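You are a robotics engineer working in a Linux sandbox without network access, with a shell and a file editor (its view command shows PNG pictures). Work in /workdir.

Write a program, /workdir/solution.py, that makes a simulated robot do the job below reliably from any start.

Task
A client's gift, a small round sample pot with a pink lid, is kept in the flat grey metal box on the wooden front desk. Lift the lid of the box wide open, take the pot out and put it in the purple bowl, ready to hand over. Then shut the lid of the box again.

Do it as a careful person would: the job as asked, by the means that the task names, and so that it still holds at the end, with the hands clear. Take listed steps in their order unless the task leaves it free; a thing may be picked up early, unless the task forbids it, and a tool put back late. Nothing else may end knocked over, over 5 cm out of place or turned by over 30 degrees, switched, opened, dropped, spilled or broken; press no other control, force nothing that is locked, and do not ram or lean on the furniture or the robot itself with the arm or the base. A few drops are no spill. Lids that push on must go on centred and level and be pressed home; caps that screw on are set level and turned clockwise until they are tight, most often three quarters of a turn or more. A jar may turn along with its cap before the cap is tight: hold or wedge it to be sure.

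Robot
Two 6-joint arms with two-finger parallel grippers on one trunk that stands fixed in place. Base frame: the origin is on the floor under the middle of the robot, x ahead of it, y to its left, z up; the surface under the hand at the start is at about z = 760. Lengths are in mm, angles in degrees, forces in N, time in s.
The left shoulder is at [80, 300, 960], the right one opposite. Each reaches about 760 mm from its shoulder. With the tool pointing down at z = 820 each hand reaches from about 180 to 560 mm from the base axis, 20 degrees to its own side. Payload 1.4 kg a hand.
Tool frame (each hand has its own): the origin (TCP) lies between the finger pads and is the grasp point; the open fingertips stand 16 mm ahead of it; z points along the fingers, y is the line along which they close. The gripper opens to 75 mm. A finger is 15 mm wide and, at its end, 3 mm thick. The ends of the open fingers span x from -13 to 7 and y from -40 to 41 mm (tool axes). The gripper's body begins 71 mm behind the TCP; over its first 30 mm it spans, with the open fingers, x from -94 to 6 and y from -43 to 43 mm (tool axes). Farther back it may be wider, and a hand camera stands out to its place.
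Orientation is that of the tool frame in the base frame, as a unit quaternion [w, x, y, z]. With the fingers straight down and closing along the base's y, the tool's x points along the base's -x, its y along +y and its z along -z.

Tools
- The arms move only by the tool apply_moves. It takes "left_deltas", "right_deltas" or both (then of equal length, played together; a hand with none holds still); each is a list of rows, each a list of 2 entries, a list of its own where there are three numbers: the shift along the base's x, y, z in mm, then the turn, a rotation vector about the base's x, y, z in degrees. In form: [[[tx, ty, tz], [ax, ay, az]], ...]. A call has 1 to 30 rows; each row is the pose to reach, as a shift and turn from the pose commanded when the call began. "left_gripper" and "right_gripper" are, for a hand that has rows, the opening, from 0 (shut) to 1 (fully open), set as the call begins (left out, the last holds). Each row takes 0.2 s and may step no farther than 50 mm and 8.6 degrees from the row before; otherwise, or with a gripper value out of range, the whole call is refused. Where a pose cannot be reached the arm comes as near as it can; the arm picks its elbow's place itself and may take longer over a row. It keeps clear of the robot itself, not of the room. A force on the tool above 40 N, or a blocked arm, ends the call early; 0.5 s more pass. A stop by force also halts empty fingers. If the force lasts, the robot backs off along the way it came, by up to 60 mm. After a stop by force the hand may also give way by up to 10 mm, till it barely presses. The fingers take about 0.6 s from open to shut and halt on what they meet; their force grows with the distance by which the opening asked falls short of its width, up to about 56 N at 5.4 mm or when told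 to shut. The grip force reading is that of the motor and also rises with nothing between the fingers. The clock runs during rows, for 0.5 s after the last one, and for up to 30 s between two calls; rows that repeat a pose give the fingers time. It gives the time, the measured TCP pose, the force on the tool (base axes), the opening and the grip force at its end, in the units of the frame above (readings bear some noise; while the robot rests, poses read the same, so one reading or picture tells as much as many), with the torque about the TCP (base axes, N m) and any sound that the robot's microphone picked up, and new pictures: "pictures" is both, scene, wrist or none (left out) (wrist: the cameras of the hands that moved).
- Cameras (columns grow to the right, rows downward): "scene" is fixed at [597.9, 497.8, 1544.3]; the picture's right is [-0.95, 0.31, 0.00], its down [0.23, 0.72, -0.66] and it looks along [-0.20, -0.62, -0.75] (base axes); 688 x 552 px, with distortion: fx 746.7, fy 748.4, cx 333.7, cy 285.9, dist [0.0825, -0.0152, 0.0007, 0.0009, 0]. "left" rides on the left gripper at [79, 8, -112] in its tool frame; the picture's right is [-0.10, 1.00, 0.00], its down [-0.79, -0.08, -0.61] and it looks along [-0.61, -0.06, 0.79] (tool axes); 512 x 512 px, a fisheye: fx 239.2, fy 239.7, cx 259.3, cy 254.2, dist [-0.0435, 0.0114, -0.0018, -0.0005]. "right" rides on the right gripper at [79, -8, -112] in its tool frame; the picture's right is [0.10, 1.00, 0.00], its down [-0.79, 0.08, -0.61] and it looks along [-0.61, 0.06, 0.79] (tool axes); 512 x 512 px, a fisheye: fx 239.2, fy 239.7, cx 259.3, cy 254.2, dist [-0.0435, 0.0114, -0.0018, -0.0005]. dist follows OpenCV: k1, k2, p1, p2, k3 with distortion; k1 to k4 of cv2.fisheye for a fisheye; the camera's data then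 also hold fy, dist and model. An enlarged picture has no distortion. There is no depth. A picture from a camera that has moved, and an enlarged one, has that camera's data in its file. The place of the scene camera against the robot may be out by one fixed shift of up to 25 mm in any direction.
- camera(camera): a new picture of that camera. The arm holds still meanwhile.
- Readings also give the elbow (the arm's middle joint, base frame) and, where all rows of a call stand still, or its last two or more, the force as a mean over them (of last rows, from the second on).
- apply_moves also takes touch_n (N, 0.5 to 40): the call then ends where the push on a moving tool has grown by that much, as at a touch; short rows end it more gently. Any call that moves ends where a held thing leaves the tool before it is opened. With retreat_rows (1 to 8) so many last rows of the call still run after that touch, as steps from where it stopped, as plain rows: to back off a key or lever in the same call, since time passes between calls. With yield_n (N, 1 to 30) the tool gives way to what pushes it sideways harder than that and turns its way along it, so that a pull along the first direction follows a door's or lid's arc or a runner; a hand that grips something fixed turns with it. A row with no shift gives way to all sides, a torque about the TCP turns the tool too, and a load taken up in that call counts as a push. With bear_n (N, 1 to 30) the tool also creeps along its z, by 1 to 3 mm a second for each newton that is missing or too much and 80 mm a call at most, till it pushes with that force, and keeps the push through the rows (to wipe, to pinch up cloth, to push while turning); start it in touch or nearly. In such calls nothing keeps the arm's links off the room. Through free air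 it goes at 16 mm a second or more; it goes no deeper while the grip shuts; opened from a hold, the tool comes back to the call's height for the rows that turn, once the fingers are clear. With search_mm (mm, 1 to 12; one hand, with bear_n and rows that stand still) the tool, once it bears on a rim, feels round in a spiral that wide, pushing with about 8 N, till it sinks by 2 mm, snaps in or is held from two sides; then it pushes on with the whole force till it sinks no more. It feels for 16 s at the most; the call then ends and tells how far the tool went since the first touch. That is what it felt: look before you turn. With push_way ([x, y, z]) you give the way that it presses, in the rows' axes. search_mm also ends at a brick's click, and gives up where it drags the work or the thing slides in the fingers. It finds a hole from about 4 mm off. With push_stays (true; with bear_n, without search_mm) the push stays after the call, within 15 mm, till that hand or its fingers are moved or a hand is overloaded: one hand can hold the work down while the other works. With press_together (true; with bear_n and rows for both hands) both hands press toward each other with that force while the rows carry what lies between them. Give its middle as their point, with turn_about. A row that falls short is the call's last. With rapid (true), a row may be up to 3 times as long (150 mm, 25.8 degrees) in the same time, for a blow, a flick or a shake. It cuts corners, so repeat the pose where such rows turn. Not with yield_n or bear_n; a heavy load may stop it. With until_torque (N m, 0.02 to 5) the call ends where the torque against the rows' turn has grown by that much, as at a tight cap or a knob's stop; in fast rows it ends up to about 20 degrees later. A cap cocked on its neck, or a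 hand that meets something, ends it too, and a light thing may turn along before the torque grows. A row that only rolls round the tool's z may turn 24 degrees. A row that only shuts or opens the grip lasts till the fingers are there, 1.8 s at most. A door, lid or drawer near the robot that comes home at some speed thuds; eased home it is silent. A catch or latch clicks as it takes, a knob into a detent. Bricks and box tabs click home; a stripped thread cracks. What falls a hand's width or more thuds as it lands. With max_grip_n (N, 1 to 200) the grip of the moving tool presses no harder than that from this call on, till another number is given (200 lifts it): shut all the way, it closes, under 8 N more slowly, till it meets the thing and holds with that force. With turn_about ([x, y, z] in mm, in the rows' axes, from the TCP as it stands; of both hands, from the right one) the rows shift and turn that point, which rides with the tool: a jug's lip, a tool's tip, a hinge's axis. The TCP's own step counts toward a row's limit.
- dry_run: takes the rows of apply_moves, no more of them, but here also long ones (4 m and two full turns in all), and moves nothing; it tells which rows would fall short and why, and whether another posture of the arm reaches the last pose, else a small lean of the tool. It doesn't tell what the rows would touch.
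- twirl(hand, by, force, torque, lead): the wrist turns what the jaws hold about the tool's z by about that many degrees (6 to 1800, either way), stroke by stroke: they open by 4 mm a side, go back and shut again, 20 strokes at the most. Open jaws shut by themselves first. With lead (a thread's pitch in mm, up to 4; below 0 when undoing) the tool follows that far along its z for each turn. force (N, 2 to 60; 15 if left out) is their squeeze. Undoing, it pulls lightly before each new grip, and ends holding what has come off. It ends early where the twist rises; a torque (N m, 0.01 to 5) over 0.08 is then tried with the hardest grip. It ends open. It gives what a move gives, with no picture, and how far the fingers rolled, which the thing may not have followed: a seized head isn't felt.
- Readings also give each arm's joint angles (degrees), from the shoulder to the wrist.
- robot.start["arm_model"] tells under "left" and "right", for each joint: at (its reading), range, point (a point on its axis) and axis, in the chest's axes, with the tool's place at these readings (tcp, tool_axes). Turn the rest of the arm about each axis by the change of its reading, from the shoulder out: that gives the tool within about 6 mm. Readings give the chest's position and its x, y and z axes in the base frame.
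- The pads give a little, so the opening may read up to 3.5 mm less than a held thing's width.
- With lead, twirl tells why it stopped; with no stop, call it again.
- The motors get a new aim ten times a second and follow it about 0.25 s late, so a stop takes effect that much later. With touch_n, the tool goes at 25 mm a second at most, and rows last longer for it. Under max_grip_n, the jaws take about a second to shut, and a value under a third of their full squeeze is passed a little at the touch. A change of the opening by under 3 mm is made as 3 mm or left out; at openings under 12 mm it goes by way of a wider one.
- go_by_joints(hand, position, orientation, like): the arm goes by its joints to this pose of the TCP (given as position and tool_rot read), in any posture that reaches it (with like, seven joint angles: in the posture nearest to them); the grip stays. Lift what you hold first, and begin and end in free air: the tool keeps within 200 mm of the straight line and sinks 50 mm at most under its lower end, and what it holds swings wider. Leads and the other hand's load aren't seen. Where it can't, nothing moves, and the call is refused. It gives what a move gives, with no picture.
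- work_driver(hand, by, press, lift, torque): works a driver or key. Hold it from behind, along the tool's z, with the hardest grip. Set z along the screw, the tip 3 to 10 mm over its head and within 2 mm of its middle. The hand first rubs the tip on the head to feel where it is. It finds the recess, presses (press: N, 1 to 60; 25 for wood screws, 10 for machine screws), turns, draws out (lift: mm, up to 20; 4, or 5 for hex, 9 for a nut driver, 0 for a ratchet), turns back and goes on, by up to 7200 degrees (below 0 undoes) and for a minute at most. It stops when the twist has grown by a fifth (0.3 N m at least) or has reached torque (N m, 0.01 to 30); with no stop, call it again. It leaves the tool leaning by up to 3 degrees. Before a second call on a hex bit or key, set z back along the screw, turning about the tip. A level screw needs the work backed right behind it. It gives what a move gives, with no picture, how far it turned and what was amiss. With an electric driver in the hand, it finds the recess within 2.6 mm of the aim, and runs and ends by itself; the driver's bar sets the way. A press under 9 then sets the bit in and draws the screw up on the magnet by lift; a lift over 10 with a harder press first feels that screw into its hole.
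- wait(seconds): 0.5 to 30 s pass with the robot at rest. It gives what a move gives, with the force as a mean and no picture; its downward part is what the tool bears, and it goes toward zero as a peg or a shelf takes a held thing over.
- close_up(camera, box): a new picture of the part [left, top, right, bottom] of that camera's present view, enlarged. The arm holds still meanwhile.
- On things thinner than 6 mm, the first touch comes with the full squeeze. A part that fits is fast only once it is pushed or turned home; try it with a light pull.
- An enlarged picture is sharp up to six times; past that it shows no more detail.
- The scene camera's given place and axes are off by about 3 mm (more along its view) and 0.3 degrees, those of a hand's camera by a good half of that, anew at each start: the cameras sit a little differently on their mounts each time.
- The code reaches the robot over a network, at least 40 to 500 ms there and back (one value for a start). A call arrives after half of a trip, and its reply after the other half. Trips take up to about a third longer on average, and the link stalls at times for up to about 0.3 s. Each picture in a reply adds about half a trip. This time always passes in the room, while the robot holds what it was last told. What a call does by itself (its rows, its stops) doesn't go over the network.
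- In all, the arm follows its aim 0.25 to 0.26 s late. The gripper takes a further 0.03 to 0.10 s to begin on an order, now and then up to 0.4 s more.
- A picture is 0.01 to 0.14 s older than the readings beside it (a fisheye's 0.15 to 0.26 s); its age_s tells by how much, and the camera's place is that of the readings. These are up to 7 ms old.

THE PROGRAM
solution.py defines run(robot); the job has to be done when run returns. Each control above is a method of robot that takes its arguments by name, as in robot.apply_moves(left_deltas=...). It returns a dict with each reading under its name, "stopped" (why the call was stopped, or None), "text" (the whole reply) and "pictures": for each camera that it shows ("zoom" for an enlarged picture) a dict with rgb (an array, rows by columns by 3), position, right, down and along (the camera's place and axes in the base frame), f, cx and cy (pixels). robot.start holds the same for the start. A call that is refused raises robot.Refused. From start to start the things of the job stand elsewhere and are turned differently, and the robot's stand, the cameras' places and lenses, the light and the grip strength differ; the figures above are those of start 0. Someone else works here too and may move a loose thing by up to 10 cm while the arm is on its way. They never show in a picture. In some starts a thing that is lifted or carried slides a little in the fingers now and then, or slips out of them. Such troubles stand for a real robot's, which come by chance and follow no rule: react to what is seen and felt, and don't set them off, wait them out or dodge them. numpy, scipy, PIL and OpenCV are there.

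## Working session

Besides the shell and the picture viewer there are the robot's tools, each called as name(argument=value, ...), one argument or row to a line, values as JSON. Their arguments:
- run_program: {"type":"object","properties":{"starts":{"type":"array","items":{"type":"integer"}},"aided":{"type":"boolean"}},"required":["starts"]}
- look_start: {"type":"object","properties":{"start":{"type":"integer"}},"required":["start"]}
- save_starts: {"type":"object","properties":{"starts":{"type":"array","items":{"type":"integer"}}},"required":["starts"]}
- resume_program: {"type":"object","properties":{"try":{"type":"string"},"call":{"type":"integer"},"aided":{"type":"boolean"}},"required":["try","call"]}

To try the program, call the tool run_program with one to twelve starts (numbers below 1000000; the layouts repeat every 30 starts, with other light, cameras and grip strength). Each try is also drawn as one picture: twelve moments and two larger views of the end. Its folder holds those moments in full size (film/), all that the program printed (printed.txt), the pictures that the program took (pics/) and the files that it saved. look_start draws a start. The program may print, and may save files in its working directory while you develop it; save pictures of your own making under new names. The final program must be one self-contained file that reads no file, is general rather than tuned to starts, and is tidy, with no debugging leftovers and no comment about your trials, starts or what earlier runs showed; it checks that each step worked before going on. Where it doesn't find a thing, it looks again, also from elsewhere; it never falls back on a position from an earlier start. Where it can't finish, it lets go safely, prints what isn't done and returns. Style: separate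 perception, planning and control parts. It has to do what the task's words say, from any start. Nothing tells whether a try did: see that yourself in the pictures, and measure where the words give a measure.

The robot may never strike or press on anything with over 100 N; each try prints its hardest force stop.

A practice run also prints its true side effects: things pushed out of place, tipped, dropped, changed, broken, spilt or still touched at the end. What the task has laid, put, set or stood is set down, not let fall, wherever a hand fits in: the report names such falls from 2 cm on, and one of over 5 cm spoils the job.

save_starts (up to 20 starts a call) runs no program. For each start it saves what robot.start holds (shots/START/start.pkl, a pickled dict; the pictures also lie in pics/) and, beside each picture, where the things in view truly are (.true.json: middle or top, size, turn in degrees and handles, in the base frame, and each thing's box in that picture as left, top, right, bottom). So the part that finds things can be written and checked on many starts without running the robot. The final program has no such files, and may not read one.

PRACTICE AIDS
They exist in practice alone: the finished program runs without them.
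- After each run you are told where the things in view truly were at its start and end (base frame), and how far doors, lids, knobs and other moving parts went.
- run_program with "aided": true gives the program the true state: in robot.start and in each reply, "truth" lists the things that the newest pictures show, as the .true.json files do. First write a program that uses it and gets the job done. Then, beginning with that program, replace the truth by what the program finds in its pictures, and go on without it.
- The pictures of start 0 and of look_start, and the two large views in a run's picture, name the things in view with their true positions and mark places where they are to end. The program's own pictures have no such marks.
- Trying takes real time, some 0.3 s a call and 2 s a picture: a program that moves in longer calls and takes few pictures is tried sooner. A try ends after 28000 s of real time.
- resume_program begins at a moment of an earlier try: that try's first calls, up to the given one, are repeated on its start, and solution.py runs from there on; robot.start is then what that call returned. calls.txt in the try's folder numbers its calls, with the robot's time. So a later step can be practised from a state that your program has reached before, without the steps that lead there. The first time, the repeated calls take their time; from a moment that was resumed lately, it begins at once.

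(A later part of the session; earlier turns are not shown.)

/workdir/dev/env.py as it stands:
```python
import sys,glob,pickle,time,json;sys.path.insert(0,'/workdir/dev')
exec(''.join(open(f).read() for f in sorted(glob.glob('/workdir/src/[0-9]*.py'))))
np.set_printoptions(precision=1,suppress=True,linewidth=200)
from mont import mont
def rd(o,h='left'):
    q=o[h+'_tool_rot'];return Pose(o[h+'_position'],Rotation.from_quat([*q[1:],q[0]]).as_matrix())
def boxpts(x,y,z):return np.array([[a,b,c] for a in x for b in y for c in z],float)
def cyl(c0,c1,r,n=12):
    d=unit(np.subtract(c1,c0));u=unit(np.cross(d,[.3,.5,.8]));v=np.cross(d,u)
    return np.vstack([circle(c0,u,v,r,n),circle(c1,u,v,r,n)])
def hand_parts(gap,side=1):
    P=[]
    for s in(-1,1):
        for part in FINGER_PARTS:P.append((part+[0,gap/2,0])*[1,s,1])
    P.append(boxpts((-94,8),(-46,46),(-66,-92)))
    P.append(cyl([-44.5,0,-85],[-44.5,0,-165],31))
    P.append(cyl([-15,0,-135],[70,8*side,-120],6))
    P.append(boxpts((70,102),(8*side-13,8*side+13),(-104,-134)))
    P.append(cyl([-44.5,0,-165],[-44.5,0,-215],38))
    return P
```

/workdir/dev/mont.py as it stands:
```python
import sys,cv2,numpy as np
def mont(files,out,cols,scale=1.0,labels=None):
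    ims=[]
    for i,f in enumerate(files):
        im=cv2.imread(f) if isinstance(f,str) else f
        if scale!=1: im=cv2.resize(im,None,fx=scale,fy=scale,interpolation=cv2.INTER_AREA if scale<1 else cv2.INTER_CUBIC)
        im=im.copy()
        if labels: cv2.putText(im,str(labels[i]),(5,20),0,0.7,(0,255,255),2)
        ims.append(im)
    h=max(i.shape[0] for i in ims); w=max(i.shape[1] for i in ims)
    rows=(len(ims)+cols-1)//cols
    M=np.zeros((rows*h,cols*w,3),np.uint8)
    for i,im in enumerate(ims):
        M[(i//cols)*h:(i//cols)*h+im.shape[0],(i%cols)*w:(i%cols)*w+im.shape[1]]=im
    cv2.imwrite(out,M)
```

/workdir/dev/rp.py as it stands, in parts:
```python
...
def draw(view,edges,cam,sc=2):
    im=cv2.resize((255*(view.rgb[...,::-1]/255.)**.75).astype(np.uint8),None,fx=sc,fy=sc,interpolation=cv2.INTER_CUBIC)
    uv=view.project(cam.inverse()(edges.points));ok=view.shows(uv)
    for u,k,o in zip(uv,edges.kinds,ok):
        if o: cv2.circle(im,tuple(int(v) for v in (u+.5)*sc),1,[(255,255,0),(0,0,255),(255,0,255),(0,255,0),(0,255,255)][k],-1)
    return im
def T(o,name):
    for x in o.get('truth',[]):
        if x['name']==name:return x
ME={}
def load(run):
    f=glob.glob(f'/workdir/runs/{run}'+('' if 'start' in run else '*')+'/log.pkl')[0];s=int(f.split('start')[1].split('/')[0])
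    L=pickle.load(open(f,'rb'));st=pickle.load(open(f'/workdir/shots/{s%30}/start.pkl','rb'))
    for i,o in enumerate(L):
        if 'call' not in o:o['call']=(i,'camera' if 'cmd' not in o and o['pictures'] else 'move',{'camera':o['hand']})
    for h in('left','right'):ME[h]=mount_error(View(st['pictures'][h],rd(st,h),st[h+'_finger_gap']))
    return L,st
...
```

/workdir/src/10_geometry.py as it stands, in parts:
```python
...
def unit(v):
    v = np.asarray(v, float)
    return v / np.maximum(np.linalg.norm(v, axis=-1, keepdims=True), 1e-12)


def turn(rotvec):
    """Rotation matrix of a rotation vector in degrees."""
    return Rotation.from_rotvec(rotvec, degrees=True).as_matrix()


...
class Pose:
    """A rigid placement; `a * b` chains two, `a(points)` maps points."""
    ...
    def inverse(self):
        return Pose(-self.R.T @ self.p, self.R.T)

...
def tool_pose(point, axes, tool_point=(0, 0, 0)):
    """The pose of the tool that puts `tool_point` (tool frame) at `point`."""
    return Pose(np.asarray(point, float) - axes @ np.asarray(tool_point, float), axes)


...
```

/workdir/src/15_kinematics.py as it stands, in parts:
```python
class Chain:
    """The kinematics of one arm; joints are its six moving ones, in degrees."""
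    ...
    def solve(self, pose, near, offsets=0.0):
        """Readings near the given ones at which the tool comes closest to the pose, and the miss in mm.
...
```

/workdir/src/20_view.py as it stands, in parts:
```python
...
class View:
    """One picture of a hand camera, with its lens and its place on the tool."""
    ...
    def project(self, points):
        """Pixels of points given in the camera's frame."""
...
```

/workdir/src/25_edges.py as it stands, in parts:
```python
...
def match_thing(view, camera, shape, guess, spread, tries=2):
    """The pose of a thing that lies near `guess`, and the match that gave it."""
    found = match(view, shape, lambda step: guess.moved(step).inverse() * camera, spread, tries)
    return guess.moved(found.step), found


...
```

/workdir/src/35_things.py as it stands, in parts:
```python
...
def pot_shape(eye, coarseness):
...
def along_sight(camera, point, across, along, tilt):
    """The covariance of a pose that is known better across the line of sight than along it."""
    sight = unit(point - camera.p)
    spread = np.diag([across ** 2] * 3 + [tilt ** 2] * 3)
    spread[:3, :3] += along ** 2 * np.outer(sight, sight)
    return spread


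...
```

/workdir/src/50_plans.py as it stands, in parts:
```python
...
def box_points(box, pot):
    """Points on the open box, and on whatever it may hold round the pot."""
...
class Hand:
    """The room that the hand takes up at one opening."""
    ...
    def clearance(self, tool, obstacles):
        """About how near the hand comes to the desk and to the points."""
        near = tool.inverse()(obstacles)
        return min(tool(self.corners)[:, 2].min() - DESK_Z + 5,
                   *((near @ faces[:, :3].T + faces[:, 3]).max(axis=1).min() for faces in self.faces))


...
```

```bash
cd /workdir/dev && python3 - <<'EOF'
from rp import *
L,st=load('027_start8')
for o in L[2:5]:print(o['call'][0],o['stopped'],[l for l in o['text'].split('\n') if not l.startswith(('left','right_','chest','clock'))])
for s in range(20):
    t={x['name']:x for x in json.load(open(glob.glob(f'/workdir/shots/{s}/pics/*scene.true.json')[0]))} if 0 else None
import os
print(os.listdir('/workdir/shots/3'),os.listdir('/workdir/shots/3/pics'))
for r in ('024_start7','024_start17','025_start3','025_start6','025_start4','025_start9'):
    L,st=load(r);o=[o for o in L if o['tag']=='pick'][-3];print(r,T(o,'cash box lid')['pivot'],o['right_joint angles'],rd(o,'right').R[:,2]*10,rd(o,'right').R[:,1]*10)
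EOF
```

```text
3 None ["right joints allow a turn about the tool's z of: [110.0, -120.0]"]
4 None ['right hand out of reach, approached as far as the arm can: row 1 (row 1: the arm is stretched; short by 20.0 mm and 2.0 degrees)', "right joints allow a turn about the tool's z of: [20.0, -30.0]"]
5 None ["right joints allow a turn about the tool's z of: [110.0, -120.0]"]
['start.pkl', 'pics'] ['000_scene.png', '000_left.json', '000_left.png', '000_scene.json', '000_scene.true.json', '000_right.true.json', '000_right.png', '000_left.true.json', '000_right.json']
024_start7 [667.0, 123.0, 814.0] [48.3, 73.1, 0.0, 40.4, 16.8, 117.3, 7.6] [ 7.9  2.  -5.7] [-3.7  9.1 -1.9]
024_start17 [566.0, 72.0, 814.0] [49.9, 61.4, 0.0, 48.7, 43.6, 103.4, 1.1] [ 4.5  1.8 -8.7] [-6.7  7.2 -2. ]
025_start3 [617.0, 123.0, 814.0] [50.5, 68.9, 0.0, 43.2, 28.5, 118.0, 22.1] [ 7.2  1.3 -6.8] [-2.7  9.6 -1. ]
025_start6 [616.0, 123.0, 814.0] [50.3, 67.7, 0.0, 43.5, 28.1, 112.9, 19.2] [ 6.8  2.1 -7. ] [-3.6  9.3 -0.6]
025_start4 [617.0, 123.0, 814.0] [48.0, 68.0, 0.0, 42.6, 29.7, 100.3, -7.4] [ 5.5  3.5 -7.6] [-7.2  6.6 -2.2]
025_start9 [566.0, 123.0, 814.0] [51.9, 68.7, 0.0, 37.9, 43.1, 99.9, -9.1] [ 4.4  2.9 -8.5] [-8.   5.6 -2.3]
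```

```bash
cd /workdir/dev && python3 - <<'EOF'
from rp import *
for r in sorted(glob.glob('/workdir/runs/02[345]_*')):
    L=pickle.load(open(r+'/log.pkl','rb'))
    for o in L:
        for l in o['text'].split('\n'):
            if ('reach' in l or 'short' in l or 'longer' in l) :print(r[-10:],o['call'][0],o['tag'],l[:200])
for s in range(20):
    t=json.load(open(f'/workdir/shots/{s}/pics/000_scene.true.json'));t=t if isinstance(t,list) else t.get('things',t)
    d={x['name']:x for x in t};print(s,d['cash box']['centre'][:2],d['mask bowl']['centre'][:2],end=' | ')
EOF
```

```text
025_start9 103 pick right hand out of reach, approached as far as the arm can: row 7 (row 7: the arm can't take that pose from this posture; short by 3.0 mm and 0.0 degrees)
0 [580.0, 121.0] [464.0, -100.0] | 1 [530.0, 121.0] [447.0, -90.0] | 2 [480.0, 121.0] [406.0, -194.0] | 3 [530.0, 121.0] [471.0, -179.0] | 4 [530.0, 121.0] [467.0, -97.0] | 5 [530.0, 71.0] [422.0, -177.0] | 6 [530.0, 121.0] [451.0, -134.0] | 7 [580.0, 121.0] [495.0, -171.0] | 8 [480.0, 171.0] [380.0, -139.0] | 9 [480.0, 121.0] [490.0, -210.0] | 10 [580.0, 71.0] [556.0, -183.0] | 11 [580.0, 121.0] [542.0, -210.0] | 12 [530.0, 121.0] [462.0, -107.0] | 13 [480.0, 171.0] [382.0, -56.0] | 14 [530.0, 121.0] [542.0, -114.0] | 15 [480.0, 121.0] [434.0, -158.0] | 16 [480.0, 121.0] [482.0, -84.0] | 17 [480.0, 71.0] [473.0, -229.0] | 18 [530.0, 121.0] [532.0, -207.0] | 19 [530.0, 171.0] [478.0, -142.0] | 
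```

```bash
cd /workdir/dev && cat > q.py <<'EOF'
from rp import *
L,st=load('025_start8');c=Chain(st,'right')
ax=unit([-.11,.245,.965]);H=Hand(48)
for cx,cy in ((480,71),(530,121),(480,171),(530,171),(580,121),(580,171)):
    box=Pose([cx,cy+2,760]);u=unit(np.cross([0,1,0],ax));pot=Pose(box([-20,23,44]),np.array([u,np.cross(ax,u),ax]).T);ob=box_points(box,pot);print('box',cx,cy)
    for head in (15,25,35,45):
        a=np.radians(head);cl=unit(np.cross(ax,[np.cos(a),np.sin(a),0]));row=[]
        for lean in (30,36,42,48,54,60,66):
            al=turn(-lean*cl)@-ax;R=np.array([np.cross(cl,al),cl,al]).T
            g=tool_pose(pot.p-ax,R,[6,0,16]);q,m=c.solve(g,np.array([50,60,50,30,100,0.]))
            row.append('%3.0f/%3.0f'%(q[2] if m<1 else 0,H.clearance(g,ob)))
        print('  head',head,'  '.join(row))
EOF
python3 q.py
```

```text
box 480 71
  head 15  38/  9   56/  9   69/  8   79/  6   88/  3   95/  0  101/ -5
  head 25  44/ 11   61/ 10   74/  7   84/  6   93/  5  100/  3  106/ -3
  head 35  47/ 11   64/ 11   77/  9   87/  6   96/  4  103/  4  109/  0
  head 45  49/  9   65/  8   78/  8   88/  8   96/  7  104/  4  110/  3
box 530 121
  head 15   0/  9    0/  9    0/  8   40/  6   57/  3   68/  0   76/ -5
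  head 25   0/ 11    0/ 10   19/  7   50/  6   64/  5   74/  3   82/ -3
  head 35   0/ 11    0/ 11   32/  9   54/  6   68/  4   78/  4   85/  0
  head 45   0/  9    0/  8   35/  8   56/  8   69/  7   79/  4   87/  3
box 480 171
  head 15   0/  9    0/  9    0/  8    0/  6   42/  3   57/  0   67/ -5
  head 25   0/ 11    0/ 10    0/  7   34/  6   54/  5   66/  3   75/ -3
  head 35   0/ 11    0/ 11    0/  9   44/  6   60/  4   72/  4   80/  0
  head 45   0/  9    0/  8    0/  8   48/  8   64/  7   74/  4   83/  3
box 530 171
  head 15   0/  9    0/  9    0/  8    0/  6    0/  3   40/  0   54/ -5
  head 25   0/ 11    0/ 10    0/  7    0/  6   32/  5   52/  3   63/ -3
  head 35   0/ 11    0/ 11    0/  9    0/  6   42/  4   58/  4   68/  0
  head 45   0/  9    0/  8    0/  8    0/  8   45/  7   60/  4   71/  3
box 580 121
  head 15   0/  9    0/  9    0/  8    0/  6   34/  3   52/  0   62/ -5
  head 25   0/ 11    0/ 10    0/  7    0/  6   44/  5   59/  3   69/ -3
  head 35   0/ 11    0/ 11    0/  9   18/  6   49/  4   63/  4   72/  0
  head 45   0/  9    0/  8    0/  8   22/  8   50/  7   63/  4   73/  3
box 580 171
  head 15   0/  9    0/  9    0/  8    0/  6    0/  3    0/  0   29/ -5
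  head 25   0/ 11    0/ 10    0/  7    0/  6    0/  5   15/  3   45/ -3
  head 35   0/ 11    0/ 11    0/  9    0/  6    0/  4   34/  4   51/  0
  head 45   0/  9    0/  8    0/  8    0/  8    0/  7   37/  4   53/  3
```

```bash
cd /workdir/dev && cat > potfit.py <<'EOF'
from rp import *
import env
def zooms(run):
    L,st=load(run)
    for i,o in enumerate(L):
        if o['call'][1]=='close_up':
            h=o['call'][2]['camera'];e=o['est'];tool=Pose(*e[h]);B=Pose(*e['box'])
            v=View(o['pictures']['zoom'],rd(o,h),o[h+'_finger_gap'],ME[h],shrink=2)
            t=T(o,'sample pot of cream');b=None
            for p in L[i::-1]:
                b=b or T(p,'cash box')
            if t is None:continue
            TB=Pose([b['centre'][0],b['centre'][1],760],turn([0,0,b['yaw']+90]))
            yield o,h,v,tool*v.mount,B(TB.inverse()(t['centre']))
if __name__=='__main__':
    ims=[];E=[]
    for run in sys.argv[1:]:
        for o,h,v,cam,tp in zooms(run):
            if o['tag']=='place':continue
            ax=unit([-.11,.245,.965]);u=unit(np.cross([0,1,0],ax));g=Pose(tp,np.array([u,np.cross(ax,u),ax]).T)
            p,m=match_thing(v,cam,pot_shape,g,along_sight(cam,tp,4,8,6),3);d=p.p-tp;s=unit(tp-cam.p)
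            print(run,h,d,'along %.1f%%'%(100*d@s/np.linalg.norm(tp-cam.p)),p.R[:,2]*10,'%.2f'%m.share);E.append(d)
            c=p.inverse()*cam;im=draw(v,pot_shape(c.p,1),c,2);uv=(v.project(cam.inverse()(p.p))*2).astype(int)
            ims.append(cv2.getRectSubPix(im,(380,380),tuple(map(float,uv))))
    print(np.mean(E,0),np.std(E,0))
    ims=ims[:9];cv2.imwrite('m1.png',np.vstack([np.hstack(ims[i:i+3]) for i in range(0,9,3)]))
EOF
OMP_NUM_THREADS=1 python3 potfit.py 024_start7 025_start3 025_start4 025_start5 025_start8 025_start9
```

```text
Traceback (most recent call last):
  File "/workdir/dev/potfit.py", line 21, in <module>
    p,m=match_thing(v,cam,pot_shape,g,along_sight(cam,tp,4,8,6),3);d=p.p-tp;s=unit(tp-cam.p)
                                      ~~~~~~~~~~~^^^^^^^^^^^^^^
  File "<string>", line 604, in along_sight
numpy._core._exceptions._UFuncOutputCastingError: Cannot cast ufunc 'add' output from dtype('float64') to dtype('int64') with casting rule 'same_kind'
```

View /workdir/dev/m1.png

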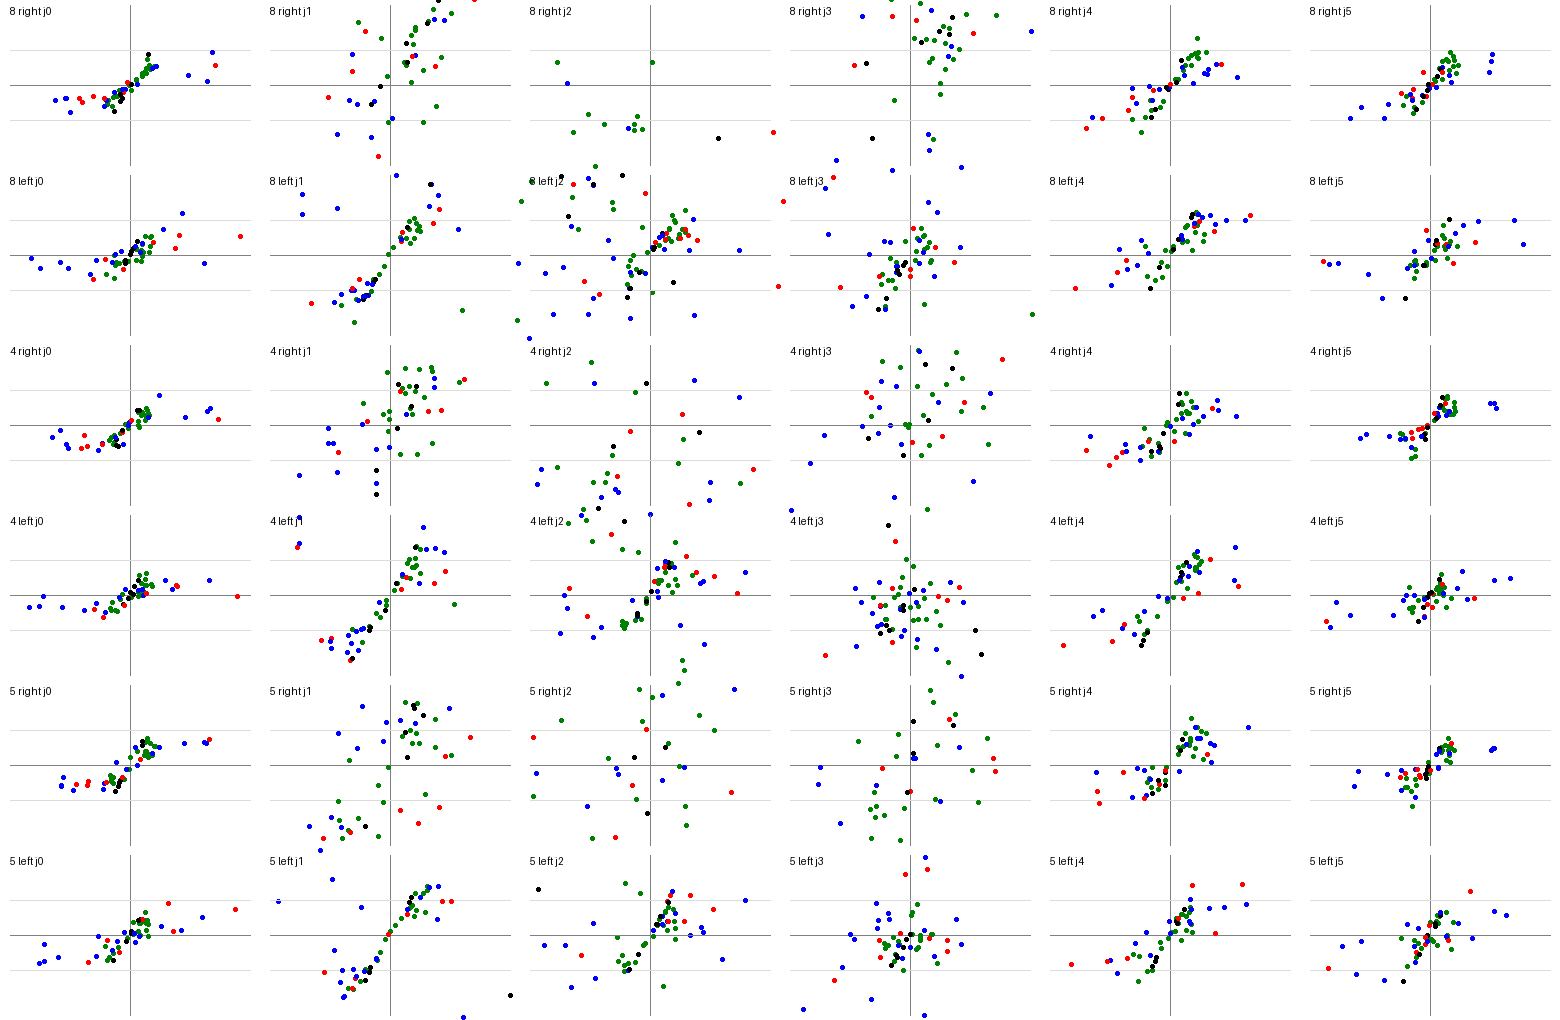

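```bash
cd /workdir/dev && sed -i 's/along_sight(cam,tp,4,8,6)/along_sight(cam,tp,4.,8.,6.)/' potfit.py && OMP_NUM_THREADS=1 python3 potfit.py 024_start7 025_start3 025_start4 025_start5 025_start8 025_start9
```

```text
024_start7 left [ 3.7  1.6 -4.4] along 2.6% [-1.3  2.3  9.6] 0.97
024_start7 right [ 3.4  3.1 -1. ] along 2.6% [-0.8  2.5  9.7] 0.77
024_start7 right [ 3.4  2.1 -0.5] along 2.6% [-0.9  2.3  9.7] 0.74
025_start3 left [ 3.   0.7 -5.2] along 2.6% [-1.4  2.2  9.6] 0.97
025_start3 right [ 3.5  1.5 -1.6] along 2.4% [-0.9  2.5  9.7] 0.81
025_start3 right [ 3.5  2.1 -1.7] along 2.8% [-0.9  2.3  9.7] 0.82
025_start4 left [ 2.4 -0.2 -5.6] along 2.6% [-1.4  2.2  9.6] 0.97
025_start4 right [ 4.3  5.  -4.5] along 4.2% [-1.   2.5  9.6] 0.89
025_start4 right [ 3.4  5.2 -3.5] along 4.5% [-1.1  2.5  9.6] 0.81
025_start5 left [ 2.7  0.6 -5.3] along 2.6% [-1.2  2.2  9.7] 1.00
025_start5 right [ 3.2  5.9 -4.3] along 3.8% [-1.1  2.6  9.6] 0.86
025_start5 right [ 2.3  7.  -3.4] along 4.5% [-1.1  2.7  9.6] 0.85
025_start8 left [ 3.9  0.5 -5.6] along 3.0% [-1.3  2.3  9.7] 0.99
025_start8 right [ 3.4  5.4 -3.6] along 4.0% [-0.9  2.6  9.6] 0.88
025_start8 right [1.4 4.5 1.2] along 2.0% [-2.1  1.   9.7] 0.65
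025_start9 left [ 3.   0.4 -5.9] along 2.9% [-1.3  2.3  9.7] 1.00
025_start9 right [ 4.   5.4 -4.7] along 4.4% [-1.1  2.5  9.6] 0.90
025_start9 right [ 3.4  5.8 -4.5] along 5.1% [-1.   2.5  9.6] 0.86
[ 3.2  3.1 -3.6] [0.7 2.3 2. ]
```

View /workdir/dev/m1.png

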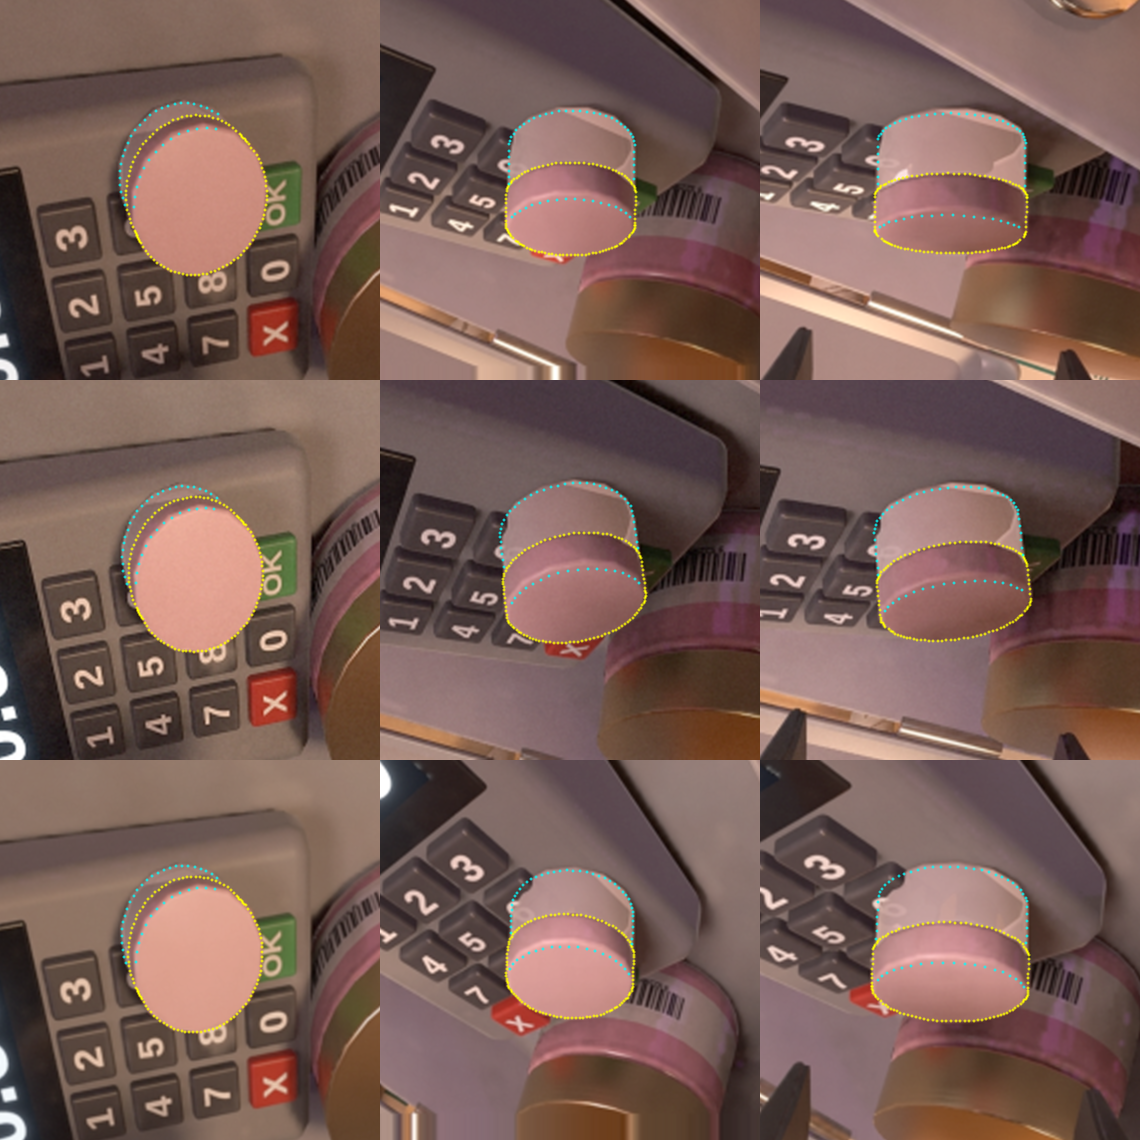

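```bash
cd /workdir/dev && sed -i 's/^POT_RADIUS, POT_HALF_HEIGHT, POT_LID_HEIGHT = .*/POT_RADIUS, POT_HALF_HEIGHT, POT_LID_HEIGHT = 15.0, 9.2, 7.8/' ../src/35_things.py && python3 - <<'EOF'
from rp import *
ims=[]
for r in ('024_start7','025_start3','025_start4','025_start5','025_start8','025_start9'):
    L,st=load(r)
    for o in L:
        if o['tag']=='place' and o['call'][1]=='close_up':ims.append(cv2.resize(o['pictures']['zoom']['rgb'][...,::-1],(260,260),interpolation=cv2.INTER_AREA))
    ims.append(cv2.resize([o for o in L if o['tag']=='place' and o['call'][1]=='camera'][0]['pictures']['right']['rgb'][...,::-1],(260,260),interpolation=cv2.INTER_AREA))
    print(r,[ (o['stopped']) for o in L if o['stopped']][:1],[T(o,'cash box lid')['now'] for o in L if o['tag']=='lay_lid_down' and T(o,'cash box lid')])
cv2.imwrite('m1.png',np.vstack([np.hstack(ims[i:i+6]) for i in range(0,18,6)]))
EOF
for d in /workdir/runs/025*; do grep "bear " $d/dev.txt | tail -2 | head -1; done
```

```text
024_start7 [] [5.5, 5.2, 4.7, 4.4, 2.6, 3.8, 3.8, -0.0, -0.0, -0.0, -0.0]
025_start3 ['stopped in row 2 (left hand): the held thing left the tool; the commanded pose is now the measured one'] [5.0, 2.9, 4.0, 4.2, -0.0, -0.0, -0.0, -0.0]
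025_start4 [] [5.6, 5.4, 4.9, 2.2, 3.4, 3.4, 0.8, -0.0, -0.0, -0.0]
025_start5 [] [5.2, 5.0, 4.5, 4.2, 2.0, 2.3, 3.1, -0.0, -0.0, -0.0, -0.0]
025_start8 [] [4.3, 3.8, 4.3, 3.8, 4.3, 4.3, -0.0, -0.0, -0.0, -0.0]
025_start9 ['stopped in row 2 (left hand): the held thing left the tool; the commanded pose is now the measured one'] [4.3, 3.9, 3.9, 3.1, 3.6, -0.0, -0.0, -0.0, -0.0]
       bear 10 [-118.2   48.4] left [-89.  -12.7  60.3] 9.4
       bear 8 [-120.1   48. ] left [-89.5 -11.1  64. ] 9.3
       bear 6 [-119.3   49.2] left [-89.4 -11.2  62.1] 9.6
       bear 10 [-119.4   48.9] left [-89.2 -11.7  63.1] 9.5
       bear 8 [-119.3   48.9] left [-87.6  -9.8  70.1] 9.0
       bear 12 [-120.7   46.6] left [-87.9 -11.   64.1] 9.5
```

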